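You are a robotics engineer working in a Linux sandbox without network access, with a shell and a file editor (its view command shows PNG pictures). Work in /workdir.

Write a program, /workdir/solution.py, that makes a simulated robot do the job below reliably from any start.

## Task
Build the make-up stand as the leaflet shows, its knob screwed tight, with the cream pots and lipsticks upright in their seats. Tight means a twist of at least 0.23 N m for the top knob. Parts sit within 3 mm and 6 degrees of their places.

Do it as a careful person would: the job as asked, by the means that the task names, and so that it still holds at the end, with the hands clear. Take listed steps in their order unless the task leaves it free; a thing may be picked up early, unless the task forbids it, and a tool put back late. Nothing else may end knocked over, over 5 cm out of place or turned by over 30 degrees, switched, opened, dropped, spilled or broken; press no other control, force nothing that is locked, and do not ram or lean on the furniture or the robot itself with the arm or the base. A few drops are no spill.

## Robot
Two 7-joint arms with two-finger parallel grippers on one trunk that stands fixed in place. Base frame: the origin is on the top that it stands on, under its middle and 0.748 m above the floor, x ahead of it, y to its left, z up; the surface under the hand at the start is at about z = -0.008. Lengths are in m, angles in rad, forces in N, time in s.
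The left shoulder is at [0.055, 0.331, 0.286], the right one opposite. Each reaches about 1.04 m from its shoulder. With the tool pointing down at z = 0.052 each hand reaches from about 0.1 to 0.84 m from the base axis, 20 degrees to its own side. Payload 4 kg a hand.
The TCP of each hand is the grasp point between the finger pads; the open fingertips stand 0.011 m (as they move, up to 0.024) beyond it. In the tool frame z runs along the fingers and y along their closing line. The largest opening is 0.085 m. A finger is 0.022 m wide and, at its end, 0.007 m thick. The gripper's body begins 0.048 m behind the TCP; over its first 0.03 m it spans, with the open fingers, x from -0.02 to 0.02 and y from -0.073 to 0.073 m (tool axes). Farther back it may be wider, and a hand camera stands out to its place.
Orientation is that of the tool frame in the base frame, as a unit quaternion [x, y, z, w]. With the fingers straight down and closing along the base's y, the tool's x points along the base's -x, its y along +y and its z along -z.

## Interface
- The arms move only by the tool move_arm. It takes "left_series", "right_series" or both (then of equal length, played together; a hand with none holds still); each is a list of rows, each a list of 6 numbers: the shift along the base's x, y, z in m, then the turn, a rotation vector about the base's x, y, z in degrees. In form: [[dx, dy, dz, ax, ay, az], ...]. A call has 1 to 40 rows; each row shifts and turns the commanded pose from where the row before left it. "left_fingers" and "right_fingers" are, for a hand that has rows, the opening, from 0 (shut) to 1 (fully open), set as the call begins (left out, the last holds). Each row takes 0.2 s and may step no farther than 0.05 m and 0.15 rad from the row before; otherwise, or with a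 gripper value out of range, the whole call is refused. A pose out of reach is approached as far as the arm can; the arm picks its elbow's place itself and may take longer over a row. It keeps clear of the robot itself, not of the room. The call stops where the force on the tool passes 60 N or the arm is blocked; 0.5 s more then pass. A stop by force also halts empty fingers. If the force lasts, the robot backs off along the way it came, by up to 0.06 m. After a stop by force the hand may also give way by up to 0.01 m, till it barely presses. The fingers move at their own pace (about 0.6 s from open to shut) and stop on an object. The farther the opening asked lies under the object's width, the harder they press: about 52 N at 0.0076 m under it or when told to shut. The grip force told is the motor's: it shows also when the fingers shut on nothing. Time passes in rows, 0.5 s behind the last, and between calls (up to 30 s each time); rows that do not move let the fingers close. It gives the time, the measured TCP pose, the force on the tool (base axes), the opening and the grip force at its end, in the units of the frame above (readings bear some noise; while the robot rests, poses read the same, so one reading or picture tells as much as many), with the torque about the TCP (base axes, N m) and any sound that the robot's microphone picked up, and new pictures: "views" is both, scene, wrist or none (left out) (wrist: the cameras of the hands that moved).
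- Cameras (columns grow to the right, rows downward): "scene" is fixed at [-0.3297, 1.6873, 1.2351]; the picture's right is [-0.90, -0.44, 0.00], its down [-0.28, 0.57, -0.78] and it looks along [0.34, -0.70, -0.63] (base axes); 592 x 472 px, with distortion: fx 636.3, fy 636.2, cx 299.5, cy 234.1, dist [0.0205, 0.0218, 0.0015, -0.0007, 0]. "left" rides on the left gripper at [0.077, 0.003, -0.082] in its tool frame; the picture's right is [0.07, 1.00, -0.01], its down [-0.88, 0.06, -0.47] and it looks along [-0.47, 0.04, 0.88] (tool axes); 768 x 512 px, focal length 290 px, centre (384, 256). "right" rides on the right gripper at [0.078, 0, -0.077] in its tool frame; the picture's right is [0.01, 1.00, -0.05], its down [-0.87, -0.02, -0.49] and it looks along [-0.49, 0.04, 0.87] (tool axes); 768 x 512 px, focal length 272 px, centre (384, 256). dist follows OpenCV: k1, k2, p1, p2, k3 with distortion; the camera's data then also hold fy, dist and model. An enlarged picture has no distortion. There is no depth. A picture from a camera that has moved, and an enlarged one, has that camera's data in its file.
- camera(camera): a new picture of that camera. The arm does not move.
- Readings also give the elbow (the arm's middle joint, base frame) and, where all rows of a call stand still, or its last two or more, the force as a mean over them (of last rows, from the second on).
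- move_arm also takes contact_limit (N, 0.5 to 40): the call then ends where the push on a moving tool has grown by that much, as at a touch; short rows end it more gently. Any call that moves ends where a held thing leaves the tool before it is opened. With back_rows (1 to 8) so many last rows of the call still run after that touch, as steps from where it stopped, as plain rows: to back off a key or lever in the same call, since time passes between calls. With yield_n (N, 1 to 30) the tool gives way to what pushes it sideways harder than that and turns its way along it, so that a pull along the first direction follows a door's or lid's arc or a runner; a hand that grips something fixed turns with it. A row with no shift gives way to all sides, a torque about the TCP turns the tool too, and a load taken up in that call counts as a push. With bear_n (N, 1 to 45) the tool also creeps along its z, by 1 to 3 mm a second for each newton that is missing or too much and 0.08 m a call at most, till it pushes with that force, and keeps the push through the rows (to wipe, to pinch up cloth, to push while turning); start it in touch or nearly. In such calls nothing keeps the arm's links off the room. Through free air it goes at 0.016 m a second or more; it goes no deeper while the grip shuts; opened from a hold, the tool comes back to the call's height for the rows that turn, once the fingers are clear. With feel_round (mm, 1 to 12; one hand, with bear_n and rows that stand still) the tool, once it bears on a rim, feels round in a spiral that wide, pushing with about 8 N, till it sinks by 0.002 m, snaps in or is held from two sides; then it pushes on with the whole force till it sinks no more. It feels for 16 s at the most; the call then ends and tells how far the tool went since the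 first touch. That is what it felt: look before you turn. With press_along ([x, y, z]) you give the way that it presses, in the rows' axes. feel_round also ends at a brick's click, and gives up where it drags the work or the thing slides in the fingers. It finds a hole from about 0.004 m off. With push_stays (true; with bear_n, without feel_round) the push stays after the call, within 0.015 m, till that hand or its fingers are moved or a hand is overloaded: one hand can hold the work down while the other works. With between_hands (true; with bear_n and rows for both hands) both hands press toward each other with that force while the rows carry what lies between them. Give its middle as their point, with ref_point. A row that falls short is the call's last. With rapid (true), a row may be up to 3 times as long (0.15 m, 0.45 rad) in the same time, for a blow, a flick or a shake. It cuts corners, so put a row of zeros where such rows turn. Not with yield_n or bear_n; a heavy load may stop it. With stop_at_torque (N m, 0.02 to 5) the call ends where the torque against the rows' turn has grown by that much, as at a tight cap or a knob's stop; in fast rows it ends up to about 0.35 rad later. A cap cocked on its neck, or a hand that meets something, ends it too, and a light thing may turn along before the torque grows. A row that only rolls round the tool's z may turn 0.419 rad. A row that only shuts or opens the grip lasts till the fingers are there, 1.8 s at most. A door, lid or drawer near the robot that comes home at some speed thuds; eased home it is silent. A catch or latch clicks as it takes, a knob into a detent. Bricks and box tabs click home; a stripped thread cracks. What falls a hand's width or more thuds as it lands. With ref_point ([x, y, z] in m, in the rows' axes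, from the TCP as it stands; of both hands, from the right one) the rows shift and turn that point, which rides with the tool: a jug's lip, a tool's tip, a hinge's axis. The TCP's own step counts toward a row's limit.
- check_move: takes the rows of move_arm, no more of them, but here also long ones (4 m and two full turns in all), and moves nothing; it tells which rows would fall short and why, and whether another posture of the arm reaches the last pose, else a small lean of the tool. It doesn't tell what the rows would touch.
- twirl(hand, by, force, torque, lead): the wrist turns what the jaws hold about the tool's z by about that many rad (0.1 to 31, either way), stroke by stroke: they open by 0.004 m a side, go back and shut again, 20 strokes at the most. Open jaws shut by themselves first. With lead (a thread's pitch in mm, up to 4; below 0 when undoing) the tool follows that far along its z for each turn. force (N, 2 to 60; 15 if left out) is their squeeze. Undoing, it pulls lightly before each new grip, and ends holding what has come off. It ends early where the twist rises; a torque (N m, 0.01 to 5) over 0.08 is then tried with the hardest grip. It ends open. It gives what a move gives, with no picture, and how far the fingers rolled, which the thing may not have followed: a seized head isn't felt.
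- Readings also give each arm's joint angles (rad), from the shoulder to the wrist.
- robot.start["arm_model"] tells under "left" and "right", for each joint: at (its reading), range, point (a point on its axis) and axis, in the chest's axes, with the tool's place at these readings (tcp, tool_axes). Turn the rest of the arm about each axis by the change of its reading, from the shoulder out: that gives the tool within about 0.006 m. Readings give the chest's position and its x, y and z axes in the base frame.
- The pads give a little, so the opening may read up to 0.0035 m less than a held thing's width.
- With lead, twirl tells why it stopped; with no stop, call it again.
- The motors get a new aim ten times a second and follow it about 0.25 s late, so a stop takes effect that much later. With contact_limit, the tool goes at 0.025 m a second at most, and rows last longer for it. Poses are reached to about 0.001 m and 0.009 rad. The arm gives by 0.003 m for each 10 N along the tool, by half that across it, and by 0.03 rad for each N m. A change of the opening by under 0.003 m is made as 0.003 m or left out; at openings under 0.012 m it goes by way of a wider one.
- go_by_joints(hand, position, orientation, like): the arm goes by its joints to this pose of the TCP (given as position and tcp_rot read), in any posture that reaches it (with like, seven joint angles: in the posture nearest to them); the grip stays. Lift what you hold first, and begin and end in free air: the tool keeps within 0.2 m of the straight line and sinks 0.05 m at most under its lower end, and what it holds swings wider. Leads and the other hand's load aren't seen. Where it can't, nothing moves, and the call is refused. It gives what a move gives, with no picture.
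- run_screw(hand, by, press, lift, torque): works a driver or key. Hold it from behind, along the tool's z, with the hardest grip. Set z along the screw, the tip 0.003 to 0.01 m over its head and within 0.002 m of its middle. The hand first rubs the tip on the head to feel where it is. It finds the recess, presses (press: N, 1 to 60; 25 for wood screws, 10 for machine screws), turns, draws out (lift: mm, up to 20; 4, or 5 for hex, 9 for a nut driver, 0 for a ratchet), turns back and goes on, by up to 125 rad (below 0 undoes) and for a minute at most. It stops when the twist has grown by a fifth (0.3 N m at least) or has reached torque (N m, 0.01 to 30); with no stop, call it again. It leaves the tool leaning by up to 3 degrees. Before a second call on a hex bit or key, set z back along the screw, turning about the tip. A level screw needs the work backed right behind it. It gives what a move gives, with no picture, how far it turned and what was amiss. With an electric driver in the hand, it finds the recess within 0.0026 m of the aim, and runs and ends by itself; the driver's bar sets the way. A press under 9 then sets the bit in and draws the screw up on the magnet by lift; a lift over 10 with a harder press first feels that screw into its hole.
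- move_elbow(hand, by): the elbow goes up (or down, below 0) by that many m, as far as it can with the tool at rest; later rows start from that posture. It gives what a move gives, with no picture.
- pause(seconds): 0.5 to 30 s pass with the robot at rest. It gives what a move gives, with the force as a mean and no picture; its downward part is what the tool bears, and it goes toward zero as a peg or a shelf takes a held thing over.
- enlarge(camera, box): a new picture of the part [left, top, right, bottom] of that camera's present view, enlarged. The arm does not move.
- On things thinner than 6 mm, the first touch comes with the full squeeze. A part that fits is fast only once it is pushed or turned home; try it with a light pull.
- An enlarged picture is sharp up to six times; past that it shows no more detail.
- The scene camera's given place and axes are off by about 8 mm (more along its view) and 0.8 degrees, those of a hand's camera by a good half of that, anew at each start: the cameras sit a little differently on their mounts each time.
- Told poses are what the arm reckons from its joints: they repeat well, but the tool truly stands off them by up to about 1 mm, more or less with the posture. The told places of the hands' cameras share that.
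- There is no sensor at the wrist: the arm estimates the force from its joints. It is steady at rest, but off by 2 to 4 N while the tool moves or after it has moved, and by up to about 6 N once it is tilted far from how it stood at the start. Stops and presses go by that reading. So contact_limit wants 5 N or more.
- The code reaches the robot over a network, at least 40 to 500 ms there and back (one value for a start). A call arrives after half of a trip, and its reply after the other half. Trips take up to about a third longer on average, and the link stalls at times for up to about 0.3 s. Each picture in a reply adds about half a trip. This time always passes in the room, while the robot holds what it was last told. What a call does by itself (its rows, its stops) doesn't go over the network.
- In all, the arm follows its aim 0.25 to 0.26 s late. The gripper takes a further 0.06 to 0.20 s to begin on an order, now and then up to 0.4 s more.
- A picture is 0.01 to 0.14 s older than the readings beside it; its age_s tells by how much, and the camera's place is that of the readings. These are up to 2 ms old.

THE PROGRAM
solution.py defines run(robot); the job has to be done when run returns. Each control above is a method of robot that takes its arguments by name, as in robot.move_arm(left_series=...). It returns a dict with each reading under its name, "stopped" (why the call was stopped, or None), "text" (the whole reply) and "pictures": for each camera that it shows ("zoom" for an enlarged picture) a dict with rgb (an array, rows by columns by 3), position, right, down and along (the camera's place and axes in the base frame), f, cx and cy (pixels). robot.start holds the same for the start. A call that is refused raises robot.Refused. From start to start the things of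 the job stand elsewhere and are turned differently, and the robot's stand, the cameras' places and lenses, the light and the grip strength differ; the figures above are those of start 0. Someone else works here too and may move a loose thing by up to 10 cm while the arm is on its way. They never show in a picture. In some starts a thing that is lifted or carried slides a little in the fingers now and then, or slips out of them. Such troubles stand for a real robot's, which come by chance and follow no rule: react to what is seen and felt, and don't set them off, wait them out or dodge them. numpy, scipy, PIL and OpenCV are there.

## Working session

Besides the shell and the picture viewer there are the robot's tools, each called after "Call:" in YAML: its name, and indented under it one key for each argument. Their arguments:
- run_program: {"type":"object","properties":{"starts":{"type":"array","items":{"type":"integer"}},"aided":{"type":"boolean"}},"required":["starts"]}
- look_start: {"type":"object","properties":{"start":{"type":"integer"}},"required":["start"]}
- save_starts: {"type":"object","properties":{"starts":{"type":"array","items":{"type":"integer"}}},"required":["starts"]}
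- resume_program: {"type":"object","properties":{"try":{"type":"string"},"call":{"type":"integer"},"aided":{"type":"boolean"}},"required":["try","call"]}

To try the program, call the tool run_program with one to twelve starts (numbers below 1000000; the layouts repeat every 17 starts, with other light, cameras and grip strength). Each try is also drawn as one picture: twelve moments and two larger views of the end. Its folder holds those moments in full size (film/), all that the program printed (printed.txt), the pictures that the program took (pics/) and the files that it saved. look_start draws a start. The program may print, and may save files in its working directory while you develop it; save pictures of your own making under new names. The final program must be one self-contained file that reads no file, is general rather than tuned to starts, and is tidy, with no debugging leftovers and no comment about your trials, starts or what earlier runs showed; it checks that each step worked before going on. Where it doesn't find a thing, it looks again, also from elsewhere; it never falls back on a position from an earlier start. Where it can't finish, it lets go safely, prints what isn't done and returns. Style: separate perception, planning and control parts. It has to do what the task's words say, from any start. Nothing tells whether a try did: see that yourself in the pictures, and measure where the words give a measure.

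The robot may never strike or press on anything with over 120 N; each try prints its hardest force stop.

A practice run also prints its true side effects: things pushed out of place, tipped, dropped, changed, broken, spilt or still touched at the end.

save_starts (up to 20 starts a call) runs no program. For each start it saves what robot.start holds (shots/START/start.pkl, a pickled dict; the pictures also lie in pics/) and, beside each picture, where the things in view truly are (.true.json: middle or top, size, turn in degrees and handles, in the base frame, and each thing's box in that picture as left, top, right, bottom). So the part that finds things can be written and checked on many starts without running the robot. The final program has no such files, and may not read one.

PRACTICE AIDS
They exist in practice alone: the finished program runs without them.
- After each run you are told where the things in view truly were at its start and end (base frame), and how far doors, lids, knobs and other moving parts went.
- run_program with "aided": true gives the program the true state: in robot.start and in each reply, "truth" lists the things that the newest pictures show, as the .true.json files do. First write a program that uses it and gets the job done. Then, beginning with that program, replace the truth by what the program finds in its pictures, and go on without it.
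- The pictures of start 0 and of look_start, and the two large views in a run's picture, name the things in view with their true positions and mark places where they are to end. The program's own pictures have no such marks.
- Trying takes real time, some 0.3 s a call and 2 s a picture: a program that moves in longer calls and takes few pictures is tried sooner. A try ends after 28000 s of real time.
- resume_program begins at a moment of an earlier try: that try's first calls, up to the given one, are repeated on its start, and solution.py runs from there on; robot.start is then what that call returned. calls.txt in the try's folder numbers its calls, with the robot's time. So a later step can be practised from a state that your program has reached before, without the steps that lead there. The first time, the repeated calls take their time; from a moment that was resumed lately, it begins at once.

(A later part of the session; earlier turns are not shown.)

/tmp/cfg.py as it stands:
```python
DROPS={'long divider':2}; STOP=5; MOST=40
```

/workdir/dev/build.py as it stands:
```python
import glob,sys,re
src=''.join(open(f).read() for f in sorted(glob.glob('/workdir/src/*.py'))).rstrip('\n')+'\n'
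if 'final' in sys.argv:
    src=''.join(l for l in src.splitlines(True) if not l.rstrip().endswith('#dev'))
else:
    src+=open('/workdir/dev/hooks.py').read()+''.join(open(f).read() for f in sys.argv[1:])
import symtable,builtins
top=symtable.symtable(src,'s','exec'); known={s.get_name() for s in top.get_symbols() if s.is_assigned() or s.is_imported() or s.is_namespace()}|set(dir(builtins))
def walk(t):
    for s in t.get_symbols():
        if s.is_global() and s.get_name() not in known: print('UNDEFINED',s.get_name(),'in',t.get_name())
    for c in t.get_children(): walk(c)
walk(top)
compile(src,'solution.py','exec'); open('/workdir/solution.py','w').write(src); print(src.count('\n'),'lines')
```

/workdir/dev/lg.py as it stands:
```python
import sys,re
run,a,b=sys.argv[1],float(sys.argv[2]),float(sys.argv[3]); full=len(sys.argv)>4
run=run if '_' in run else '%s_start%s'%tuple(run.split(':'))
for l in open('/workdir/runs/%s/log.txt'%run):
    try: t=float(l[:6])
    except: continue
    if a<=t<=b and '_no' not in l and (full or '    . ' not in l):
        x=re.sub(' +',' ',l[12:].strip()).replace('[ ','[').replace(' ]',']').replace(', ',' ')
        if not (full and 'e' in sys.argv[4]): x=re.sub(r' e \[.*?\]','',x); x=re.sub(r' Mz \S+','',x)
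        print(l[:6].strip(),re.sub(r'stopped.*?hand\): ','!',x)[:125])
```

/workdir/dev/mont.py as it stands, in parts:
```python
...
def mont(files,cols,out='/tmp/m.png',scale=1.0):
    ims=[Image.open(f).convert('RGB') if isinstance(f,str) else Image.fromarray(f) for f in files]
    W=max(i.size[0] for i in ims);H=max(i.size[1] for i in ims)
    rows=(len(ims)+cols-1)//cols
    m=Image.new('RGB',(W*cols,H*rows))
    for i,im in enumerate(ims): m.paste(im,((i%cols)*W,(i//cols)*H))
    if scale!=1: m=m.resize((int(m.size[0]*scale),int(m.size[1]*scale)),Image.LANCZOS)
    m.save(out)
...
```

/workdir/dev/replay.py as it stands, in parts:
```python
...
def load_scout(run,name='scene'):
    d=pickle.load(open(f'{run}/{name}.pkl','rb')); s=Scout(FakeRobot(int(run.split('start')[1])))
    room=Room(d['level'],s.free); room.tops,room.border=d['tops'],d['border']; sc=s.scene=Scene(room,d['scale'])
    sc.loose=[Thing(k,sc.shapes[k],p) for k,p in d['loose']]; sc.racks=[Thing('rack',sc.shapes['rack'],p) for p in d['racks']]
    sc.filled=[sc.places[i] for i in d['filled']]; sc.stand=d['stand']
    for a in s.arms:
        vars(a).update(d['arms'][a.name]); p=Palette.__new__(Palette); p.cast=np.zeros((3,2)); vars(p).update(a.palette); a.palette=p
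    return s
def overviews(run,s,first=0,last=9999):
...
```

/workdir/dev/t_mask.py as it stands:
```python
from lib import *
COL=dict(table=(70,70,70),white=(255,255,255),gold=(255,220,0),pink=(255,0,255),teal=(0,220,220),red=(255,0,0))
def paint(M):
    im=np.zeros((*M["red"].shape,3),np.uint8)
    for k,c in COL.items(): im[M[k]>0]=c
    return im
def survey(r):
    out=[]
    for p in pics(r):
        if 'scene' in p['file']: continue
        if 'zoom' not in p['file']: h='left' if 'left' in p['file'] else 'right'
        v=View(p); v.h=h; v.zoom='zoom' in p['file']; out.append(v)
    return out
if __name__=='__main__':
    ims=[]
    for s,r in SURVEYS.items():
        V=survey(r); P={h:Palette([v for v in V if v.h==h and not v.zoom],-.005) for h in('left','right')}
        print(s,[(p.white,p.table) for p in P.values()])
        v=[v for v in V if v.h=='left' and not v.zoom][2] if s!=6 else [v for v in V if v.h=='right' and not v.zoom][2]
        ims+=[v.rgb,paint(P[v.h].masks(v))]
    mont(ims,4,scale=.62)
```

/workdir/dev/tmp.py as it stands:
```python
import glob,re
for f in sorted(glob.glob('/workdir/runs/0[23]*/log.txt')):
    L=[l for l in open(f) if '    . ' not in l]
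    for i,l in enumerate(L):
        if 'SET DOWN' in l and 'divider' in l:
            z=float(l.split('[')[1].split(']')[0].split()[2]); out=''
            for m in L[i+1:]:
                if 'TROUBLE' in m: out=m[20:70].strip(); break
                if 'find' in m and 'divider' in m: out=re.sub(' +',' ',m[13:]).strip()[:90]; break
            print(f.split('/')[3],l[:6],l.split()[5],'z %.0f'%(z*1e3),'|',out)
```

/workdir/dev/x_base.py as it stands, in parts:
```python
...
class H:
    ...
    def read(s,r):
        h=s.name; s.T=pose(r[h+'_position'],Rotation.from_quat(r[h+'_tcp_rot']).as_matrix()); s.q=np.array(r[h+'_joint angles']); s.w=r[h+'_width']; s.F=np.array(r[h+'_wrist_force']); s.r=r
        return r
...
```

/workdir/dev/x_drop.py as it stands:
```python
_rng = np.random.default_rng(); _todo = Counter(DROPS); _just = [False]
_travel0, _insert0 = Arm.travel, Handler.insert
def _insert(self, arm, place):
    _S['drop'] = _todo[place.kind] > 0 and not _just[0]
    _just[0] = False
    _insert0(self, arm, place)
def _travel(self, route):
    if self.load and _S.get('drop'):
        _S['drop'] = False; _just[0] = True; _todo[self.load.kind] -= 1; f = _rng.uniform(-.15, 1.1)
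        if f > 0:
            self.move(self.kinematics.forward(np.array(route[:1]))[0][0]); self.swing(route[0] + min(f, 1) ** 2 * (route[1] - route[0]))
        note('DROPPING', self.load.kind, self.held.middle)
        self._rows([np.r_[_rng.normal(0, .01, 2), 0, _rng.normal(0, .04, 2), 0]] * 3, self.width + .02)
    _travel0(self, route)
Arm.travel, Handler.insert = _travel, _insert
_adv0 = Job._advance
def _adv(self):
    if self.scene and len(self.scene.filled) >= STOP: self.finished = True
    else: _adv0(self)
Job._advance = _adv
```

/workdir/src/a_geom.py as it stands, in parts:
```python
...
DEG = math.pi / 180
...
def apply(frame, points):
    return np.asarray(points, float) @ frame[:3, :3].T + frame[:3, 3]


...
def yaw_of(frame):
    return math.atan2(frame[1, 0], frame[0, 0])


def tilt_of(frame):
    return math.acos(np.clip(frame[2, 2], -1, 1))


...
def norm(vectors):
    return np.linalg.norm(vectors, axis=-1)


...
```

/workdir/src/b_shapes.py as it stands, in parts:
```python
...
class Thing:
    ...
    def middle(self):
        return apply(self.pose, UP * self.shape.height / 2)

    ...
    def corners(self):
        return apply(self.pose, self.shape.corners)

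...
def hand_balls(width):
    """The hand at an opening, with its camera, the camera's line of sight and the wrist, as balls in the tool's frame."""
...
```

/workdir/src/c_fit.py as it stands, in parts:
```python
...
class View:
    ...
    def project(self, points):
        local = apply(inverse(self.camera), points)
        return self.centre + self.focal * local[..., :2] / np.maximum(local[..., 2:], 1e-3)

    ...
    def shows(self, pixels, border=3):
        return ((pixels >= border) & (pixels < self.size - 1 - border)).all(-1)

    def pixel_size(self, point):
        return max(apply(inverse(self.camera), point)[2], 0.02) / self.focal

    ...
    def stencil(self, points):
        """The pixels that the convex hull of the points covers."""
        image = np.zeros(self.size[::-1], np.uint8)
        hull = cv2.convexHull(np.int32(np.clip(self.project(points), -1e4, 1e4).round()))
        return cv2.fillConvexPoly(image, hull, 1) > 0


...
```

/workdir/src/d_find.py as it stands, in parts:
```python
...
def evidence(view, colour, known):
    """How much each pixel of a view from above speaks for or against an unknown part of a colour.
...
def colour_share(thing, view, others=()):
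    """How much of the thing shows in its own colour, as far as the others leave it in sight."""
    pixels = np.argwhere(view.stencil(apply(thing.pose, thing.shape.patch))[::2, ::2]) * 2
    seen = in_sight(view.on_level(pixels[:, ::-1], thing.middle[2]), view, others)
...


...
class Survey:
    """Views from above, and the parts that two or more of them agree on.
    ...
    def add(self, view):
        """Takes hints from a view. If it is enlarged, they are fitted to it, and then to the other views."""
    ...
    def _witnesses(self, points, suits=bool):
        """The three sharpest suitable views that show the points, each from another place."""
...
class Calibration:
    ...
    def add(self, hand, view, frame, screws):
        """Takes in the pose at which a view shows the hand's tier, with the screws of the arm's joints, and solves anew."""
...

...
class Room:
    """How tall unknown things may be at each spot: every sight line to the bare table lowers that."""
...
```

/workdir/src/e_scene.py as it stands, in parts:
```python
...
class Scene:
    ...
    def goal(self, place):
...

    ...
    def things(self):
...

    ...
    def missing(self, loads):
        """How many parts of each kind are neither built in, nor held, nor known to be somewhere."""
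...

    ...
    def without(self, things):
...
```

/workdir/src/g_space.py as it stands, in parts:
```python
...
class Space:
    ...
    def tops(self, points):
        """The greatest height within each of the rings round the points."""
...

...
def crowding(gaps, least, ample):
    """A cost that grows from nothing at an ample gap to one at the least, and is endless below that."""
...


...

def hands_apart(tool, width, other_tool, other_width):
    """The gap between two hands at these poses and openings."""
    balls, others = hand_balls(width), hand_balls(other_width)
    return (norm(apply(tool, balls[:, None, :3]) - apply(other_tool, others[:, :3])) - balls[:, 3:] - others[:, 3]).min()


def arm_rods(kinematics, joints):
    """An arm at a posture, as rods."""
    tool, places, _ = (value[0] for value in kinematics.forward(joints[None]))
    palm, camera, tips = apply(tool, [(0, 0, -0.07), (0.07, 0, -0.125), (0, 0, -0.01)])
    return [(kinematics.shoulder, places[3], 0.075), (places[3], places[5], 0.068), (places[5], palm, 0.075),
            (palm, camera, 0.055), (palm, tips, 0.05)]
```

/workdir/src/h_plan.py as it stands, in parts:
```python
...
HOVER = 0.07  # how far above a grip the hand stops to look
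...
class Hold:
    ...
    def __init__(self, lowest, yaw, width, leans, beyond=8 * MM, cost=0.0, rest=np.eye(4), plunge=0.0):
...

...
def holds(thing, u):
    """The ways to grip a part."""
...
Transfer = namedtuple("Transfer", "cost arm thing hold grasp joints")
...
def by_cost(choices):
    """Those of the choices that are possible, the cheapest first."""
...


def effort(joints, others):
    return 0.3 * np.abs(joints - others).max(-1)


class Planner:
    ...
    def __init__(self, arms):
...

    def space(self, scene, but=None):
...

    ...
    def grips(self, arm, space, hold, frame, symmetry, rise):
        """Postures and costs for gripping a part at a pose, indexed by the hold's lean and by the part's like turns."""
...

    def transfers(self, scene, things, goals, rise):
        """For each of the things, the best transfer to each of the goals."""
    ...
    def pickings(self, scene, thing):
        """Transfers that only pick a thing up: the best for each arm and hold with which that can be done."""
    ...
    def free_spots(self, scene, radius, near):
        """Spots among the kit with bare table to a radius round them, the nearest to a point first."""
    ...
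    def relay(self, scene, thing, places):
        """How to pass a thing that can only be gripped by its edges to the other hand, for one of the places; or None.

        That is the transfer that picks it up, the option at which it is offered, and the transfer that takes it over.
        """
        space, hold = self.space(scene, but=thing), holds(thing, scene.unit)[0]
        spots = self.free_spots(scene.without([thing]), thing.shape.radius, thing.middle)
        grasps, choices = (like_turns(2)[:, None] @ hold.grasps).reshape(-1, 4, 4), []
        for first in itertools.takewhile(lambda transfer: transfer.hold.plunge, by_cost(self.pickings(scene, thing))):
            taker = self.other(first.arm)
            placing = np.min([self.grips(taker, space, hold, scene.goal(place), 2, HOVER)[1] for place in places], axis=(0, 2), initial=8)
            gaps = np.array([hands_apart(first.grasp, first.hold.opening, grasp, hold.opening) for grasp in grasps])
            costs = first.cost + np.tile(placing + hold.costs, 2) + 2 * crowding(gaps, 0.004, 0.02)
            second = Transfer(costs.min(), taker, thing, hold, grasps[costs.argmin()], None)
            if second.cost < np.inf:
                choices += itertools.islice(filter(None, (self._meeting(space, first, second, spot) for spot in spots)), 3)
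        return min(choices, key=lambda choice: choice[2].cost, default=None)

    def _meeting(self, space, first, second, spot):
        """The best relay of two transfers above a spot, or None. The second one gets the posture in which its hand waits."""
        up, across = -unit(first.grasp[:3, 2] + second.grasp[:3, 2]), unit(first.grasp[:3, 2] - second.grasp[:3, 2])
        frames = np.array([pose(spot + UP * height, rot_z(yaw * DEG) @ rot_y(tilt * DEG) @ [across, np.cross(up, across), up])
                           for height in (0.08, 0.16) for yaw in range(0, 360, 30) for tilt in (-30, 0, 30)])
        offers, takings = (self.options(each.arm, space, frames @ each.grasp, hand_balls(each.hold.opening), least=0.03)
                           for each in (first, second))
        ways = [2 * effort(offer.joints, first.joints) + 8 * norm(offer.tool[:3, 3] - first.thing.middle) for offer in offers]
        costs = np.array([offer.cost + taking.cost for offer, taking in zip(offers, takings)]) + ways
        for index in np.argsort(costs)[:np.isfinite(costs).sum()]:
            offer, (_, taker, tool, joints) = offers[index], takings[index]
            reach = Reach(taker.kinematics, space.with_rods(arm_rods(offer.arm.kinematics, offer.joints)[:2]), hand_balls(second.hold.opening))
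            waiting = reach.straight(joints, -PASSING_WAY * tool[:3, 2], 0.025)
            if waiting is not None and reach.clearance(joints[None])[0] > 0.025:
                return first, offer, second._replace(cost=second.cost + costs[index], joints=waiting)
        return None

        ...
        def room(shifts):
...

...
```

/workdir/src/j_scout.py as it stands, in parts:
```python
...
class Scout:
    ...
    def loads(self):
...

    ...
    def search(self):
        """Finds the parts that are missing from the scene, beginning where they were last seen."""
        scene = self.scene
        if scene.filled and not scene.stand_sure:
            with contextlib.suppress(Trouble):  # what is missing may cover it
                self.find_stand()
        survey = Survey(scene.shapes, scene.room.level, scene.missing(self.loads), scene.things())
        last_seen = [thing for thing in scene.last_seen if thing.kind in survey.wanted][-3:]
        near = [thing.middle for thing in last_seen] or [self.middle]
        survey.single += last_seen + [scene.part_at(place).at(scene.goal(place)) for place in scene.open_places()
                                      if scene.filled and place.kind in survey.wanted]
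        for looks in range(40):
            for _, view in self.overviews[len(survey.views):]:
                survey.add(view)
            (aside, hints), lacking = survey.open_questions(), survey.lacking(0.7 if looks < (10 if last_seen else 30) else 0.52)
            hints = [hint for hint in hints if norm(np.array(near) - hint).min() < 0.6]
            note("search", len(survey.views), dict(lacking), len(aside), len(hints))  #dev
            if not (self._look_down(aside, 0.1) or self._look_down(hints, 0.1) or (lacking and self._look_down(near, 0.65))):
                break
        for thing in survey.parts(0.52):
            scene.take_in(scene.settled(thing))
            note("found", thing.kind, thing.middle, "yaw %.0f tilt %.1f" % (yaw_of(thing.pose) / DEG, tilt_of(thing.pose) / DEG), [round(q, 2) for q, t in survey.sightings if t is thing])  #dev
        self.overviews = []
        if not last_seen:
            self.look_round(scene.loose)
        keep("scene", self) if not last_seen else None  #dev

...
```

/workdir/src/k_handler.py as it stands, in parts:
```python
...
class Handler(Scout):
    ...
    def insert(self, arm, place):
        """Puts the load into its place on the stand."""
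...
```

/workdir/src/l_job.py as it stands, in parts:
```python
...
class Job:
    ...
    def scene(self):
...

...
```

```bash
cd /workdir && sed -n 95,300p src/d_find.py
```

```text
        centre, (long, wide, high) = (patch.max(0) + patch.min(0)) / 2, np.ptp(patch, axis=0) / 2
        least, most = min(long, wide), max(long, wide)
        for middle, direction, length, width in blobs(view, view.masks[shape.colour], level + centre[2], 0.6 * least):
            smear = high * np.abs((middle - view.eye) @ rot_z(direction)) / (view.eye[2] - middle[2]) + 4 * MM
            if 0.75 * most < length < 1.1 * math.hypot(long, wide) + smear[0] and 0.75 * least < width < 1.2 * least + smear[1]:
                if rest is not shape.rests[0]:
                    turns = np.arange(0, 360, 180 if most > 1.6 * least else 20)
                elif shape.symmetry == 4:
                    turns = np.arange(0, 90, 5 if shape.radius > 0.05 else 10)
                else:
                    turns = np.zeros(1)
                yield [Thing(kind, shape, upright(*middle, direction + turn) @ shifted(rest, -centre)) for turn in turns * DEG]


def evidence(view, colour, known):
    """How much each pixel of a view from above speaks for or against an unknown part of a colour.

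    Where a known thing is, it speaks little against it, and not at all for it if that thing may show the colour.
    """
    alike = {"gold": ("teal", "red", "table", "white or gold"), "pink": ("red",), "red": ("pink",), "teal": ()}
    alike = (colour, "black", *alike.get(colour, ("white", "white or gold")))
    least, most = (np.full(view.size[::-1], value, np.float32) for value in (-1, 1))
    pieces = [(apply(thing.pose, solid.corners), thing) for thing in (*known, *view.screens) for solid in thing.shape.solids]
    for corners, thing in sorted(pieces, key=lambda piece: piece[0][:, 2].max()):
        cells = np.clip(view.project(corners), -1e4, 1e4)[:, ::-1]
        fill(least, cells, -0.2, rim=2)
        fill(most, cells, float(thing.shape.colour not in alike), rim=2)
    return np.clip(2 * np.float32(cv2.erode(view.masks[colour], np.ones((3, 3), np.uint8))) - 1, least, most)


def tumbled(thing, starts, views, images, level):
    """The thing in that pose near one of the starts, turned in any way, in which it covers the most evidence."""
    chance, shape = np.random.default_rng(0), thing.shape
    spots = chance.uniform((*-shape.half, shape.tinted_from), (*shape.half, shape.height), (1000, 3))
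    spots = spots[shape.distance(spots) < 0][:200]
    centre = spots.mean(0)
    places, turns = starts[chance.integers(len(starts), size=3000)], Rotation.random(3000, random_state=0).as_matrix()
    for spread in np.geomspace(1, 0.05, 16):
        places = places + chance.normal(0, 0.008 * spread, places.shape)
        turns = rot(chance.normal(0, 0.35 * spread, places.shape)) @ turns
        points = (spots - centre) @ turns.transpose(0, 2, 1) + places[:, None]
        scores = -np.maximum(level - points[..., 2].min(1), 0)
        for view, image in zip(views, images):
            pixels = view.project(points)
            apart = (pixels - pixels.mean(1, keepdims=True)) * view.pixel_size(starts[0])
            scores += 12 * np.sqrt(np.abs(np.linalg.det(apart.transpose(0, 2, 1) @ apart / len(spots)))) * sample(image, pixels).mean(1)
        best = np.argsort(-scores)[:40].repeat(20)
        places, turns = places[best], turns[best]
    return thing.at(pose(places[0], turns[0]) @ pose(-centre))


def colour_share(thing, view, others=()):
    """How much of the thing shows in its own colour, as far as the others leave it in sight."""
    pixels = np.argwhere(view.stencil(apply(thing.pose, thing.shape.patch))[::2, ::2]) * 2
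    seen = in_sight(view.on_level(pixels[:, ::-1], thing.middle[2]), view, others)
    return view.masks[thing.shape.colour][tuple(pixels[seen].T)].sum() / max(seen.sum(), 0.25 * len(pixels), 1)


def in_sight(points, view, others=()):
    """Which of the points a view shows."""
    seen = view.shows(view.project(points))
    for other in (*view.screens, *others):
        seen &= ~other.hides(points, view.eye)
    return seen


def may_sit_askew(thing):
    """Dividers do so in their racks, and so may whatever does not stand upright."""
    return "divider" in thing.kind or tilt_of(thing.pose) > 0.1


def loose_doubt(thing, shift):
    """How far a part on the table may be from its pose."""
    if may_sit_askew(thing):
        return [shift, shift, 0.004, 0.1, 0.1, 0.1]
    return [shift, shift, 0.0007, 0.004, 0.004, 0.1]


def overlap(first, second):
    """Whether two parts claim the same room, or nearly so if they have the same colour."""
    least = 7 * MM if first.shape.colour == second.shape.colour else 0
    return "rack" not in (first.kind, second.kind) and norm(first.middle - second.middle) < first.shape.bound + second.shape.bound and any(
        one.distance(apply(other.pose, other.shape.core)).min() < least for one, other in ((first, second), (second, first)))


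class Survey:
    """Views from above, and the parts that two or more of them agree on.

    wanted tells how many of each kind are sought, and known are the things whose places are sure.
    """

    def __init__(self, shapes, level, wanted, known):
        self.shapes, self.level, self.wanted, self.known = shapes, level, wanted, known
        self.views, self.hints, self.single, self.strays, self.sightings = [], [], [], [], []

    def add(self, view):
        """Takes hints from a view. If it is enlarged, they are fitted to it, and then to the other views."""
        self.views.append(view)
        sure = self.known + [thing for score, thing in self.sightings if score > 0.9]
        for kind in self.wanted:
            for options in guesses(kind, self.shapes[kind], view, self.level):
                self.hints.append(options[0])
                if view.enlarged and not any(overlap(thing, options[0]) for thing in sure):
                    thing = slide(options, view, (), 4 * MM)
                    fit = Fit(thing, [view], loose_doubt(thing, 0.003), spacing=max(2 * MM, thing.shape.radius / 20))
                    if fit.quality > 0.55:
                        self.single.append(thing.at(fit.pose))
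        self._confirm(sure)
        if view.enlarged and sum(self.lacking().values()) <= 2:
            self._try_strays(view)
            self._confirm(sure)

    def _try_strays(self, view):
        """Takes patches of colour that nothing accounts for as parts that may lie in any way."""
        known = self.known + self.parts(0.7)
        for kind in self.lacking():
            shape = self.shapes[kind]
            _, _, sizes, centres = cv2.connectedComponentsWithStats(np.uint8(evidence(view, shape.colour, known) > 0))
            shares = sizes[:, cv2.CC_STAT_AREA] * (view.pixel_size(np.r_[view.eye[:2], self.level]) / shape.bound) ** 2
            for index in [index for index in np.argsort(-shares) if 0.1 < shares[index] < 6][:4]:
                ray = view.on_level(centres[index], self.level + np.geomspace(0.004, 0.18, 12)[:, None])
                self.strays.append((kind, ray))
        waiting, self.strays = self.strays, []
        for kind, ray in waiting:
            views = self._witnesses(ray[:9])
            if len(views) < 2:
                self.strays.append((kind, ray))
            elif kind in self.lacking():
                thing = Thing(kind, self.shapes[kind], pose())
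                thing = tumbled(thing, ray, views, [evidence(each, thing.shape.colour, known) for each in views], self.level)
                for each in (thing, thing.at(thing.pose @ thing.shape.flip)):
                    self.single.append(each.at(Fit(each, views, [0.01] * 3 + [0.3] * 3, known, 5 * MM).pose))

    def _confirm(self, sure):
        for thing in list(self.single):
            witnesses = self._witnesses(thing.corners[::7], lambda view: colour_share(thing, view, sure) > 0.35)
            if len(witnesses) > 1:
                self.single.remove(thing)
                self.sightings.append(self._appraise(thing, witnesses, sure))

    def _witnesses(self, points, suits=bool):
        """The three sharpest suitable views that show the points, each from another place."""
        chosen, middle = [], points.mean(0)
        for view in sorted(self.views, key=lambda view: view.pixel_size(middle) * norm(view.eye - middle)):
            if len(chosen) < 3 and all(norm(view.eye - other.eye) > 0.04 for other in chosen) and \
                    in_sight(points, view).mean() > 0.8 and suits(view):
                chosen.append(view)
        return chosen

    @staticmethod
    def _appraise(thing, views, others):
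        """A score for how well the views show the thing's edges and its colour, and the thing fitted to them.

        Round parts are glossy and get an allowance for the edges that this costs them.
        """
        spacing = max(1.5 * MM, thing.shape.radius / 25)
        thing = thing.at(Fit(thing, views, loose_doubt(thing, 0.003), others, spacing=spacing).pose)
        fits = [Fit(thing, [view], [0.001] * 3 + [0.003] * 3, others, 1.2 * MM, spacing=spacing) for view in views]
        edges = np.mean(sorted(0.7 * fit.quality + 0.3 * fit.weakest for fit in fits)[-2:])
        colour = min(max(colour_share(thing, view, others) for view in views) / 0.7, 1)
        return edges * colour + 0.1 * (not thing.shape.symmetry) - 0.12 * thing.tipped, thing

    def parts(self, least):
        """The best sightings of what is wanted, down to a least score. One that clearly lies tipped may touch other parts."""
        kept = []
        for score, thing in sorted(self.sightings, key=lambda sighting: -sighting[0]):
            within = 0.012 if thing.tipped and score > 0.7 else np.inf
            if score > least and sum(other.kind == thing.kind for other in kept) < self.wanted[thing.kind] and \
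                    not any(norm(thing.middle - other.middle) < within and overlap(thing, other) for other in self.known + kept):
                kept.append(thing)
        return kept

    def lacking(self, least=0.7):
        return self.wanted - Counter(thing.kind for thing in self.parts(least))

    def open_questions(self):
        """Where parts have been seen only from aside, and where hints of those that lack lie."""
        found, lacking = self.parts(0.7), self.lacking()
        aside = [thing.middle for thing in found if min(norm((view.eye - thing.middle)[:2]) for view in self.views) > 0.17]
        hints = [hint.middle for hint in self.hints if hint.kind in lacking and
                 not any(overlap(hint, thing) for thing in self.known + found)]
        return aside, hints


def discs_in(view, level):
    """The tiers and the foot as far as a view shows them, each with the size that the kit seems to have."""
    for middle, _, length, width in blobs(view, view.masks["white or gold"], level + 0.018, 0.045):
        for kind, radius in DISC_RADII.items():
            scale = width / (radius * MM)
            if abs(scale - 1) < 0.14 and length < 1.25 * width:
                disc = Thing(kind, kit_shapes(scale)[kind], upright(*middle[:2], level))
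                disc = slide(turned(disc, range(0, 90, 5)), view, (), 5 * MM)
                fit = Fit(disc, [view], [0.01] * 3 + [0.01, 0.01, 0.1], reach=4 * MM, spacing=3 * MM)
                if fit.quality > 0.75:
                    yield disc.at(fit.pose), scale
                    break


class Calibration:
    """How the cameras sit on the hands, the kit's size and the table's height, from views of tiers at rest.

    It allows for small offsets in the readings of the joints.
    """

    NOISE = np.repeat([0.3 * MM, 0.002], 3)
```

```bash
cd /workdir/dev; sed -e 's/^    if r:/    if r: print(); continue\n    if r:/' -e "s/    else: print('NONE'.*/    else:\n        H=holds(t,sc.unit); print('NONE',sc.stand[:2,3].round(2),[(f.arm.name[0],[i for i,h in enumerate(H) if np.allclose(h.grasps[0],f.hold.grasps[0])][0],round(float(f.cost),1)) for f in by_cost(s.planner.pickings(sc,t))],np.array(s.planner.free_spots(sc.without([t]),sh.radius,t.middle))[:,:2].round(2).tolist()); t0=time.process_time(); m=s.planner.staging(sc,[t],sc.open_places()); print('   staging',m and m[1][:3,3],time.process_time()-t0)/" t_relay.py > tmp.py; python tmp.py 0 | grep -A1 NONE | cut -c1-330
```

```text
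26 long  [0.33 0.46] cpu 0.2 NONE [0.33 0.12] [] [[0.43, 0.36], [0.49, 0.3], [0.58, 0.3], [0.49, 0.45], [0.22, 0.33], [0.19, -0.03], [0.31, -0.15]]
   staging None 0.668278584
--
39 short [0.19 0.48] cpu 1.7 NONE [0.36 0.08] [('l', 6, 4.7), ('l', 3, 5.3), ('r', 10, 5.3), ('r', 6, 5.3), ('l', 4, 5.4), ('l', 10, 5.6), ('l', 5, 5.7)] [[0.4, 0.48], [0.43, 0.39], [0.49, 0.48], [0.43, 0.3], [0.16, 0.18], [0.16, 0.27], [0.34, 0.33], [0.16, 0.06], [0.16, 0.36], [0.16, 0.45], [0.43, -0.09], [0.19, -0.15]]
   staging [ 0.34   0.313 -0.006] 47.896013780000004
--
43 long  [ 0.07 -0.2 ] cpu 0.3 NONE [0.33 0.12] [('l', 6, 5.3)] [[0.16, -0.03], [0.31, -0.15], [0.46, 0.27], [0.43, 0.36], [0.55, 0.3], [0.46, 0.45], [0.16, 0.33], [0.16, 0.51], [0.64, 0.27]]
   staging [ 0.31  -0.13  -0.008] 14.498326738000003
--
45 short [0.37 0.08] cpu 0.6 NONE [ 0.29 -0.04] [('l', 4, 4.5), ('l', 3, 4.5), ('l', 5, 4.5), ('r', 5, 4.6), ('r', 3, 4.6), ('r', 4, 4.6), ('l', 7, 4.7), ('l', 8, 4.7), ('l', 9, 4.9), ('r', 7, 5.7), ('r', 8, 5.8), ('r', 9, 6.2)] [[0.4, 0.12], [0.46, 0.06], [0.46, 0.18], [0.46, -0.09], [0.22, 0.18], [0.43, 0.27], [0.16, 0.09], [0
   staging [ 0.444  0.18  -0.006] 48.920556352999995
--
53 long  [ 0.05 -0.21] cpu 0.5 NONE [0.28 0.12] [('l', 3, 4.9), ('l', 6, 4.9), ('l', 4, 5.0), ('r', 7, 5.4), ('r', 6, 5.6), ('r', 4, 5.8), ('r', 3, 5.9), ('l', 7, 5.9)] [[0.16, -0.21], [0.16, -0.06], [0.16, -0.3], [0.61, -0.15], [0.46, 0.42], [0.19, 0.3], [0.4, 0.48], [0.49, 0.51], [0.34, 0.54], [0.31, 0.45], [0.64, -0.06]]
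   staging [ 0.64  -0.038  0.001] 26.512808102000008
--
61 long  [-0.02 -0.14] cpu 0.1 NONE [0.29 0.11] [] [[0.28, -0.21], [0.46, 0.0], [0.55, -0.24], [0.49, 0.36], [0.61, -0.18], [0.49, 0.45], [0.58, 0.42], [0.16, 0.36]]
   staging None 0.800422674999993
```

```bash
cd /workdir/dev; grep -n "" ../runs/040_start56/calls.txt | awk '{print}' | sed -n '1,2p'; ls ../runs/040_start56/pics/*.png | wc -l; cat > tmp.py <<'E'
from replay import *
run='/workdir/runs/040_start56'; s=load_scout(run,'trouble1'); sc=s.scene
V=overviews(run,s); N=[int(os.path.basename(v.file).split('_')[0]) for v in V]; print(N[::2])
i=next(i for i in range(2,len(N),2) if N[i]-N[i-1]>8 and N[i]>50); V=V[i:i+24]
S=Survey(sc.shapes,sc.room.level,Counter({'long divider':1}),sc.things())
for v in V: S.add(v)
for q,t in sorted(S.sightings,key=lambda x:-x[0])[:8]: print('%.2f'%q,t.middle.round(3),round(tilt_of(t.pose)/DEG),round(yaw_of(t.pose)/DEG))
c=np.array([.32,-.12,0]); ims=[]
for v in V[1::2]:
    p=v.project(c); r=int(.1/v.pixel_size(c))
    if v.shows(p,20): ims.append(cv2.resize(cv2.getRectSubPix(v.rgb,(2*r,2*r),tuple(p)),(380,380)))
mont(ims[:4],4,'/tmp/m.png',1)
E
python tmp.py; grep -m1 "^\[3[7-9]" ../runs/040_start56/truth.jsonl | python -c "
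import sys,json
t,d=json.loads(sys.stdin.read())
for x in (d if isinstance(d,list) else sum(d.values(),[])):
    if 'long' in str(x): print(str(x)[:200])"
```

```text
1:1 1.7 s move_arm
2:2 3.1 s move_arm
364
[3, 5, 91, 95, 98, 101, 249, 252, 255, 259, 262, 265, 268, 271, 275, 278, 282, 292, 301, 304, 307, 310, 314, 317, 320, 324, 327, 330, 335, 338, 341, 344, 348, 351, 354, 357, 363, 366, 369, 375, 378, 381, 385, 389, 448, 451, 454, 457, 460, 463, 468, 476, 479, 482, 530, 534, 537, 540, 543, 546, 560, 563, 566, 569, 578, 581, 648, 651, 699, 707, 759, 762, 791, 795, 845, 848, 851, 900, 903, 949, 952, 964, 967, 1034, 1037, 1040, 1043]
0.98 [ 0.312 -0.193  0.018] 0 -179
0.98 [ 0.312 -0.193  0.018] 0 1
0.98 [ 0.312 -0.193  0.018] 0 1
0.67 [ 0.312 -0.193  0.018] 180 -179
0.67 [ 0.312 -0.193  0.018] 180 -179
0.62 [ 0.332 -0.316  0.017] 114 80
0.61 [ 0.331 -0.315  0.018] 113 80
0.50 [ 0.333 -0.319 -0.01 ] 99 94
{'name': 'long divider', 'centre': [0.289, 0.497, 0.018], 'size': [0.083, 0.004, 0.042], 'yaw': -12.0, 'tilt': 0, 'foot_top_z': [-0.003, 0.039]}
{'name': 'long divider', 'centre': [0.313, -0.119, 0.018], 'size': [0.083, 0.004, 0.042], 'yaw': 0.0, 'tilt': 1, 'foot_top_z': [-0.003, 0.039]}
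{'name': 'long divider', 'centre': [0.273, 0.426, 0.018], 'size': [0.083, 0.004, 0.042], 'yaw': -15.0, 'tilt': 0, 'foot_top_z': [-0.003, 0.039]}
{'name': 'long divider', 'centre': [0.329, -0.14, 0.018], 'size': [0.083, 0.004, 0.042], 'yaw': 0.0, 'tilt': 58, 'foot_top_z': [0.005, 0.031]}
```

View /tmp/m.png

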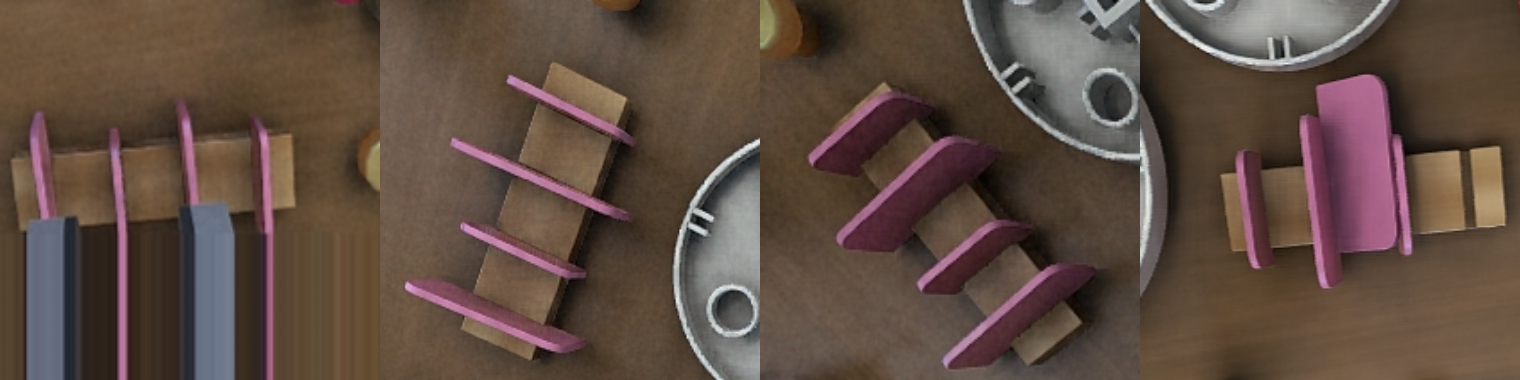

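```bash
cd /workdir && cat > /tmp/e.py <<'E'
import sys; sys.path.insert(0,'/workdir/dev'); from ed import sub
sub('h_plan',
(('''        space, hold = self.space(scene, but=thing), holds(thing, scene.unit)[0]
        spots''','''    def _meeting('''),'''        space, choices = self.space(scene, but=thing), []
        firsts = list(itertools.takewhile(lambda transfer: transfer.hold.plunge, by_cost(self.pickings(scene, thing))))
        spots = self.free_spots(scene.without([thing]), thing.shape.radius, thing.middle)
        seconds = []
        for arm, hold in itertools.product(self.arms, holds(thing, scene.unit)[:2] if firsts else []):
            placing = np.min([self.grips(arm, space, hold, scene.goal(place), 2, HOVER)[1] for place in places], axis=(0, 2), initial=8)
            seconds += [Transfer(cost, arm, thing, hold, turn @ grasp, None)
                        for turn in like_turns(2) for cost, grasp in zip(placing + hold.costs, hold.grasps)]
        for first in firsts:
            for second in by_cost(second._replace(cost=first.cost + second.cost + 2 * crowding(hands_apart(first, second), 0.004, 0.02))
                                  for second in seconds if second.arm is not first.arm)[:1]:
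                choices += itertools.islice(filter(None, (self._meeting(space, first, second, spot) for spot in spots)), 3)
        return min(choices, key=lambda choice: choice[2].cost, default=None)

'''),
('''def effort(joints, others):''','''def hands_apart(*transfers):
    """The gap between the open hands of two transfers when both are at the thing."""
    one, other = (hand_balls(transfer.hold.opening) for transfer in transfers)
    return (norm(apply(transfers[0].grasp, one[:, None, :3]) - apply(transfers[1].grasp, other[:, :3])) - one[:, 3:] - other[:, 3]).min()


def effort(joints, others):'''))
sub('g_space', (('def hands_apart(','def arm_rods('),''))
E
python /tmp/e.py; python dev/build.py dev/x_job.py; cd dev; (python t_relay.py 0; python t_relay.py 1) | cut -c1-125 | awk '/NONE/ || $NF>14'
cat > tmp.py <<'E'
from replay import *
run='/workdir/runs/040_start56'; s=load_scout(run,'trouble1'); sc=s.scene
V=overviews(run,s,248,320)
S=Survey(sc.shapes,sc.room.level,Counter({'long divider':1}),sc.things())
for v in V: S.add(v)
for q,t in sorted(S.sightings,key=lambda x:-x[0])[:8]: print('%.2f'%q,t.middle.round(3),round(tilt_of(t.pose)/DEG),round(yaw_of(t.pose)/DEG))
c=np.array([.32,-.13,0]); ims=[]; ev=[]
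for v in V[1::2]:
    p=v.project(c); r=int(.1/v.pixel_size(c))
    cut=lambda im: cv2.resize(cv2.getRectSubPix(im,(2*r,2*r),tuple(p)),(300,300))
    if v.shows(p,20): ims.append(cut(v.rgb)); ev.append(cut(np.uint8(np.dstack([evidence(v,'pink',sc.things())]*3)*127+128)))
mont(ims[:4]+ev[:4],min(4,len(ims)),'/tmp/m.png',1)
E
python tmp.py
```

```text
2940 lines
26 long  [0.33 0.46] cpu 0.2 NONE False
26 short [0.25 0.27] cpu 3.6 36 long  [0.09 0.46] cpu 0.3 NONE False
36 short [0.2 0.7] cpu 0.1 NONE False
0.54 [ 0.329 -0.144  0.021] 62 180
0.54 [ 0.329 -0.14   0.021] 72 -175
0.54 [ 0.329 -0.14   0.021] 72 -175
0.52 [ 0.329 -0.143  0.023] 112 0
0.52 [ 0.329 -0.143  0.023] 112 0
0.50 [ 0.329 -0.143  0.022] 68 -180
0.50 [ 0.329 -0.143  0.024] 112 0
0.50 [ 0.329 -0.143  0.024] 112 0Traceback (most recent call last):
  File "/workdir/dev/t_relay.py", line 20, in <module>
    print(f.arm.name,'hold',[i for i,h in enumerate(H) if np.allclose(h.grasps[0],f.hold.grasps[0])],'lean %.0f'%(180-tilt_of(t.pose@f.grasp)/DEG),'at',o.tool[:3,3].round(2),'lean %.0f'%(180-tilt_of(o.tool)/DEG),'dq %.1f'%np.abs(o.joints-f.joints).max(),'T lean %.0f'%(180-tilt_of(g.grasp)/DEG),'gap %.0f'%(1e3*hands_apart(f.grasp,f.hold.opening,g.grasp,g.hold.opening)),'cost %.1f'%g.cost)
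                                                                                                                                                                                                                                                                                                                       ~~~~~~~~~~~^^^^^^^^^^^^^^^^^^^^^^^^^^^^^^^^^^^^^^^^^^^^^^^
  File "/workdir/src/h_plan.py", line 91, in hands_apart
    one, other = (hand_balls(transfer.hold.opening) for transfer in transfers)
    ^^^^^^^^^^
  File "/workdir/src/h_plan.py", line 91, in <genexpr>
    one, other = (hand_balls(transfer.hold.opening) for transfer in transfers)
                             ^^^^^^^^^^^^^
AttributeError: 'numpy.ndarray' object has no attribute 'hold'
Traceback (most recent call last):
  File "/workdir/dev/t_relay.py", line 20, in <module>
    print(f.arm.name,'hold',[i for i,h in enumerate(H) if np.allclose(h.grasps[0],f.hold.grasps[0])],'lean %.0f'%(180-tilt_of(t.pose@f.grasp)/DEG),'at',o.tool[:3,3].round(2),'lean %.0f'%(180-tilt_of(o.tool)/DEG),'dq %.1f'%np.abs(o.joints-f.joints).max(),'T lean %.0f'%(180-tilt_of(g.grasp)/DEG),'gap %.0f'%(1e3*hands_apart(f.grasp,f.hold.opening,g.grasp,g.hold.opening)),'cost %.1f'%g.cost)
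                                                                                                                                                                                                                                                                                                                       ~~~~~~~~~~~^^^^^^^^^^^^^^^^^^^^^^^^^^^^^^^^^^^^^^^^^^^^^^^
  File "/workdir/src/h_plan.py", line 91, in hands_apart
    one, other = (hand_balls(transfer.hold.opening) for transfer in transfers)
    ^^^^^^^^^^
  File "/workdir/src/h_plan.py", line 91, in <genexpr>
    one, other = (hand_balls(transfer.hold.opening) for transfer in transfers)
                             ^^^^^^^^^^^^^
AttributeError: 'numpy.ndarray' object has no attribute 'hold'
```

View /tmp/m.png

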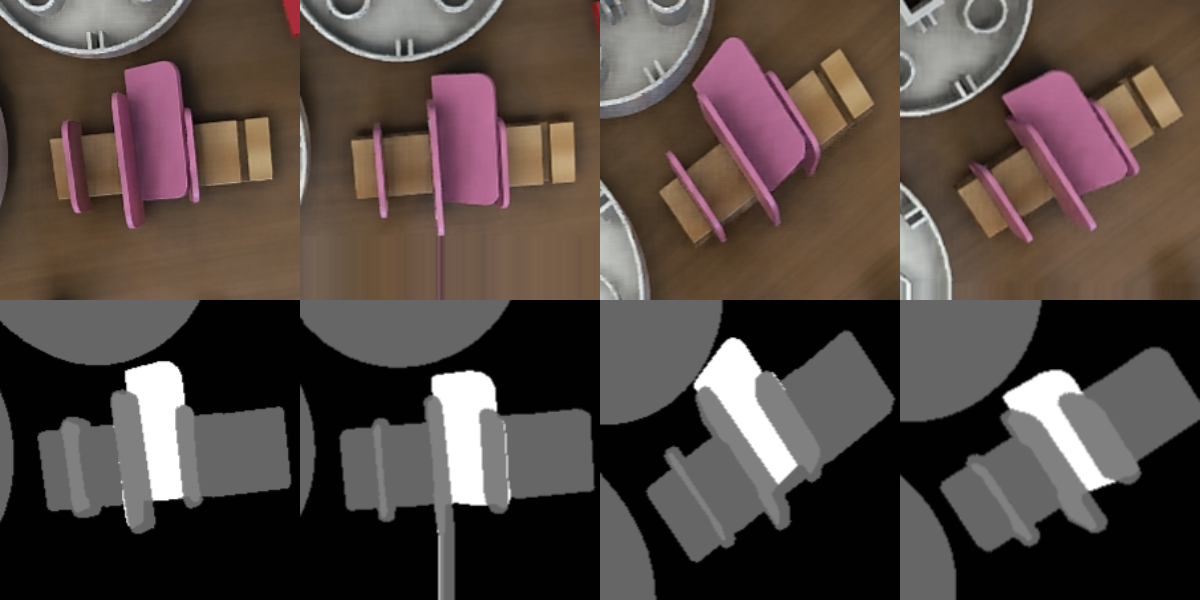

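```bash
cd /workdir && sed -n '/^class Room/,$p' src/d_find.py; cd dev; sed -i 's/hands_apart(f.grasp,f.hold.opening,g.grasp,g.hold.opening)/hands_apart(f,g)/' t_relay.py; (python t_relay.py 0; python t_relay.py 1) 2>&1| cut -c1-125 | awk '/NONE/ || $NF>14'
```

```text
class Room:
    """How tall unknown things may be at each spot: every sight line to the bare table lowers that."""

    CORNER, STEP, CELLS = np.array([-0.5, -1.2]), 0.004, (400, 600)
    HEIGHTS = np.r_[0:0.1:0.008, 0.104:0.361:0.016]

    def __init__(self, level, free):
        """free are places that are known not to lie behind a wall."""
        self.level, self.changes = level, 0
        self.tops = np.full(self.CELLS, self.HEIGHTS[-1], np.float32)
        self.border = cv2.convexHull(np.float32(free)[:, :2].copy())

    def carve(self, view):
        _, labels, sizes, _ = cv2.connectedComponentsWithStats(cv2.erode(view.masks["table"], np.ones((3, 3), np.uint8)))
        bare = np.uint8((labels > 0) & (sizes[labels, cv2.CC_STAT_AREA] > 2000))
        for height in self.HEIGHTS[::-1]:
            seen = view.laid_flat(bare, np.r_[self.CORNER, self.level + height], self.STEP, self.CELLS)
            self.tops[(seen > 0) & (self.tops > height)] = height
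        spots = np.argwhere(cv2.morphologyEx(seen, cv2.MORPH_OPEN, np.ones((15, 15), np.uint8))) * self.STEP + self.CORNER
        spots = spots[norm(spots - view.eye[:2]) < 1.5 * view.eye[2]]
        self.border = cv2.convexHull(np.float32(np.r_[self.border[:, 0], spots]))
        self.changes += 1

    def explain(self, corners):
        """Takes a known thing out of the unknown."""
        fill(self.tops, (corners[:, :2] - self.CORNER) / self.STEP, 0, rim=2)
        self.changes += 1

    def vantage_points(self, things):
        """Spots beyond what seems tall next to the things, from above which it may prove to be low."""
        tall = cv2.morphologyEx(np.uint8(self.heights() > 0.15), cv2.MORPH_OPEN, np.ones((2, 2), np.uint8))
        tall = np.argwhere(tall) * self.STEP + self.CORNER
        for thing in things:
            ways = tall - thing.middle[:2]
            way = ways[norm(ways).argmin()]
            if norm(way) < (0.3 if thing.kind == "foot" else 0.13):
                yield thing.middle[:2] + way + 0.18 * unit(way)

    def heights(self):
        """The heights over the table, with a wall wherever no table has been seen."""
        inside = fill(np.zeros(self.CELLS, np.uint8), (self.border[:, 0] - self.CORNER) / self.STEP, 1)
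        return np.where(inside > 0, self.tops, np.float32(2))


def fill(grid, cells, value, rim=0):
    """Sets the convex hull of some cells of a grid, and a rim round it, to a value."""
    hull = cv2.convexHull(np.int32((cells[:, ::-1] * 16).round()))
    if rim:
        cv2.polylines(grid, [hull], True, value, 2 * rim + 1, shift=4)
    return cv2.fillConvexPoly(grid, hull, value, shift=4)


26 long  [0.33 0.46] cpu 0.2 NONE False
39 short [0.19 0.48] cpu 2.2 left hold [5] lean 10 at [0.4  0.51 0.18] lean 20 dq 0.8 T lean 90 gap 20 cost 18.8
43 long  [ 0.07 -0.2 ] cpu 0.4 left hold [6] lean 10 at [ 0.14 -0.03  0.18] lean 20 dq 0.7 T lean 90 gap 19 cost 18.2
45 short [0.37 0.08] cpu 2.3 left hold [4] lean 20 at [0.42 0.15 0.16] lean 55 dq 0.6 T lean 90 gap 19 cost 16.0
53 long  [ 0.05 -0.21] cpu 3.2 right hold [6] lean 30 at [0.33 0.43 0.18] lean 60 dq 2.2 T lean 90 gap 22 cost 22.2
61 long  [-0.02 -0.14] cpu 0.1 NONE False
36 long  [0.09 0.46] cpu 0.3 NONE False
36 short [0.2 0.7] cpu 0.1 NONE False
40 long  [0.02 0.04] cpu 0.1 NONE False
46 long  [ 0.23 -0.44] cpu 0.1 NONE False
48 long  [ 0.25 -0.45] cpu 1.0 right hold [3] lean 20 at [ 0.2  -0.51  0.19] lean 25 dq 1.1 T lean 90 gap 18 cost 16.6
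48 short [0.26 0.29] cpu 0.1 NONE False
54 short [0.21 0.53] cpu 0.1 NONE False
```

```bash
cd /workdir/dev; cat > tmp.py <<'E'
from replay import *
run='/workdir/runs/040_start56'
for nm,a,b in (('trouble1',248,320),('trouble2',447,485)):
    s=load_scout(run,nm); sc=s.scene
    V=overviews(run,s,a,b)
    S=Survey(sc.shapes,sc.room.level,sc.missing([]),sc.things())
    for v in V: S.add(v)
    seen=[]
    for q,t in sorted(S.sightings,key=lambda x:-x[0]):
        if q<.4 or any(norm(t.middle-m)<.004 for m in seen): continue
        seen.append(t.middle)
        W=S._witnesses(t.corners[::7], lambda view: colour_share(t, view, S.known) > 0.35)
        print('%.2f'%q,t.middle.round(3),round(tilt_of(t.pose)/DEG),'col',[round(float(colour_share(t,v,S.known)),2) for v in W],'ev',[round(float(evidence(v,'pink',S.known)[v.stencil(t.corners)].mean()),2) for v in W],
          'room',sc.room.tops[tuple(((t.middle[:2]-Room.CORNER)/Room.STEP).round().astype(int))])
E
python tmp.py
```

```text
0.54 [ 0.329 -0.144  0.021] 62 col [0.97, 0.96, 0.98] ev [0.6, 0.58, 0.23] room 0.0
0.49 [0.585 0.188 0.041] 114 col [0.36, 0.37, 0.51] ev [-0.57, -0.49, -0.39] room 0.36
0.47 [ 0.329 -0.142  0.029] 82 col [0.94, 0.96, 0.93] ev [0.48, 0.53, 0.11] room 0.0
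0.46 [ 0.335 -0.34   0.024] 142 col [0.96, 0.97, 0.82] ev [0.82, 0.9, 0.56] room 0.072
0.45 [ 0.334 -0.332  0.03 ] 142 col [0.93, 1.0, 0.76] ev [0.78, 0.97, 0.44] room 0.08
0.45 [ 0.329 -0.14   0.023] 80 col [0.96, 0.97, 0.99] ev [0.53, 0.56, 0.44] room 0.0
0.43 [ 0.334 -0.334  0.024] 142 col [1.0, 0.96, 0.81] ev [0.98, 0.82, 0.54] room 0.072
0.40 [ 0.337 -0.333  0.029] 131 col [0.85, 0.78, 1.0] ev [0.62, 0.5, 0.97] room 0.072
0.81 [ 0.319 -0.119  0.014] 86 col [1.0, 0.99, 1.0] ev [0.97, 0.51, 0.29] room 0.0
0.66 [0.578 0.186 0.04 ] 47 col [0.46, 0.7, 0.68] ev [-0.31, 0.02, -0.1] room 0.136
0.55 [0.578 0.186 0.033] 126 col [0.54, 0.66, 0.65] ev [-0.19, -0.04, -0.15] room 0.136
0.52 [0.603 0.181 0.031] 20 col [0.37, 0.46, 0.59] ev [-0.44, -0.31, -0.28] room 0.232
0.51 [ 0.332 -0.31   0.017] 141 col [1.0, 0.9] ev [0.97, 0.58] room 0.056
0.48 [0.269 0.641 0.036] 91 col [0.93, 0.88, 0.96] ev [0.76, 0.45, 0.81] room 0.12
0.45 [ 0.332 -0.307  0.025] 40 col [0.99, 0.88] ev [0.93, 0.55] room 0.056
0.41 [0.271 0.635 0.069] 90 col [0.75, 0.73, 0.67] ev [0.4, 0.25, 0.19] room 0.0
```

```bash
cd /workdir && cat > /tmp/e.py <<'E'
import sys; sys.path.insert(0,'/workdir/dev'); from ed import sub
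sub('d_find', ('''    def __init__(self, shapes, level, wanted, known):
        self.shapes, self.level, self.wanted, self.known = shapes, level, wanted, known
''','''    def __init__(self, shapes, room, wanted, known):
        self.shapes, self.room, self.level, self.wanted, self.known = shapes, room, room.level, wanted, known
'''),
('''    @staticmethod
    def _appraise(thing, views, others):''','''    def _appraise(self, thing, views, others):'''),
('''        Round parts are glossy and get an allowance for the edges that this costs them.
''','''        Round parts are glossy and get an allowance for the edges that this costs them. Foreign things are
        easily taken for tipped parts, so these count less unless they lie where the room has been seen empty.
'''),
('''        return edges * colour + 0.1 * (not thing.shape.symmetry) - 0.12 * thing.tipped, thing
''','''        suspect = thing.tipped and not self.room.was_empty_at(thing.middle)
        return edges * colour + 0.1 * (not thing.shape.symmetry) - (0.25 if self.known else 0.12) * suspect, thing
'''),
('''thing.tipped and score > 0.7 else np.inf''','''thing.tipped and score > (0.58 if self.known else 0.7) else np.inf'''),
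('''    def vantage_points(self''','''    def was_empty_at(self, point):
        cell = np.clip((point[:2] - self.CORNER) / self.STEP, 0, np.subtract(self.CELLS, 1)).round().astype(int)
        return self.level + self.tops[tuple(cell)] < point[2] + 0.01

    def vantage_points(self'''))
sub('j_scout', ('Survey(scene.shapes, scene.room.level,','Survey(scene.shapes, scene.room,'))
E
python /tmp/e.py; cat >> dev/hooks.py <<'E'
_print = print
def print(*a, **k):
    if not (a and str(a[0]).startswith('Trying')): _print(*a, **k)
E
echo "DROPS={'long divider':2,'short divider':2}; STOP=99; MOST=40" > /tmp/cfg.py; python dev/build.py /tmp/cfg.py dev/x_job.py dev/x_drop.py; python dev/lg.py 040:62 330 640 | grep -v "FIT\|search\|DOWN long\|LEFT" | sed 's/np.float64//g' | cut -c1-100 | head -30
```

```text
2969 lines
364.2 PICK right long divider [0.28 -0.307 0.019] cost 0.8 lean 20
379.9 INSERT right long divider 4
385.9 DROPPING long divider [0.278 -0.068 0.207]
387.1 TROUBLE the long divider slipped out of the fingers
426.5 found long divider [0.279 -0.086 0.028] yaw -62 tilt 71.6 [(0.82)]
426.5 PICK right long divider [0.325 0.263 0.018] cost 1.3 lean 10
448.5 INSERT right long divider 4
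474.2 SHOVE right long divider [-0.058 0.016 0.] [-0.021 0.001 0.001]
492.2 found long divider [0.279 0.157 0.005] yaw -41 tilt 63.8 [(0.88)]
500.6 SHOVE right long divider [-0.058 0.016 0.] [-0.022 0.003 0.006]
517.1 found long divider [0.224 0.171 0.002] yaw 137 tilt 66.3 [(0.76)]
531.3 SHOVE right long divider [-0.052 0.03 0.] [0.024 -0.001 0.014]
549.0 found long divider [0.175 0.198 0.001] yaw 135 tilt 66.8 [(0.77)]
563.6 SHOVE right long divider [0.03 0.052 0.] [0.005 -0.009 0.035]
581.3 found long divider [0.17 0.194 -0.004] yaw 126 tilt 91.5 [(0.88)]
581.3 PICK right long divider [0.17 0.194 -0.006] cost 3.6 lean 90
590.6 TROUBLE a short divider is no longer where it was
610.7 found short divider [0.295 0.258 0.016] yaw 130 tilt 9.7 [(0.91)]
610.7 PICK left long divider [0.17 0.194 -0.006] cost 3.7 lean 90
630.7 SET DOWN left long divider [0.45 0.27 0.032]
```

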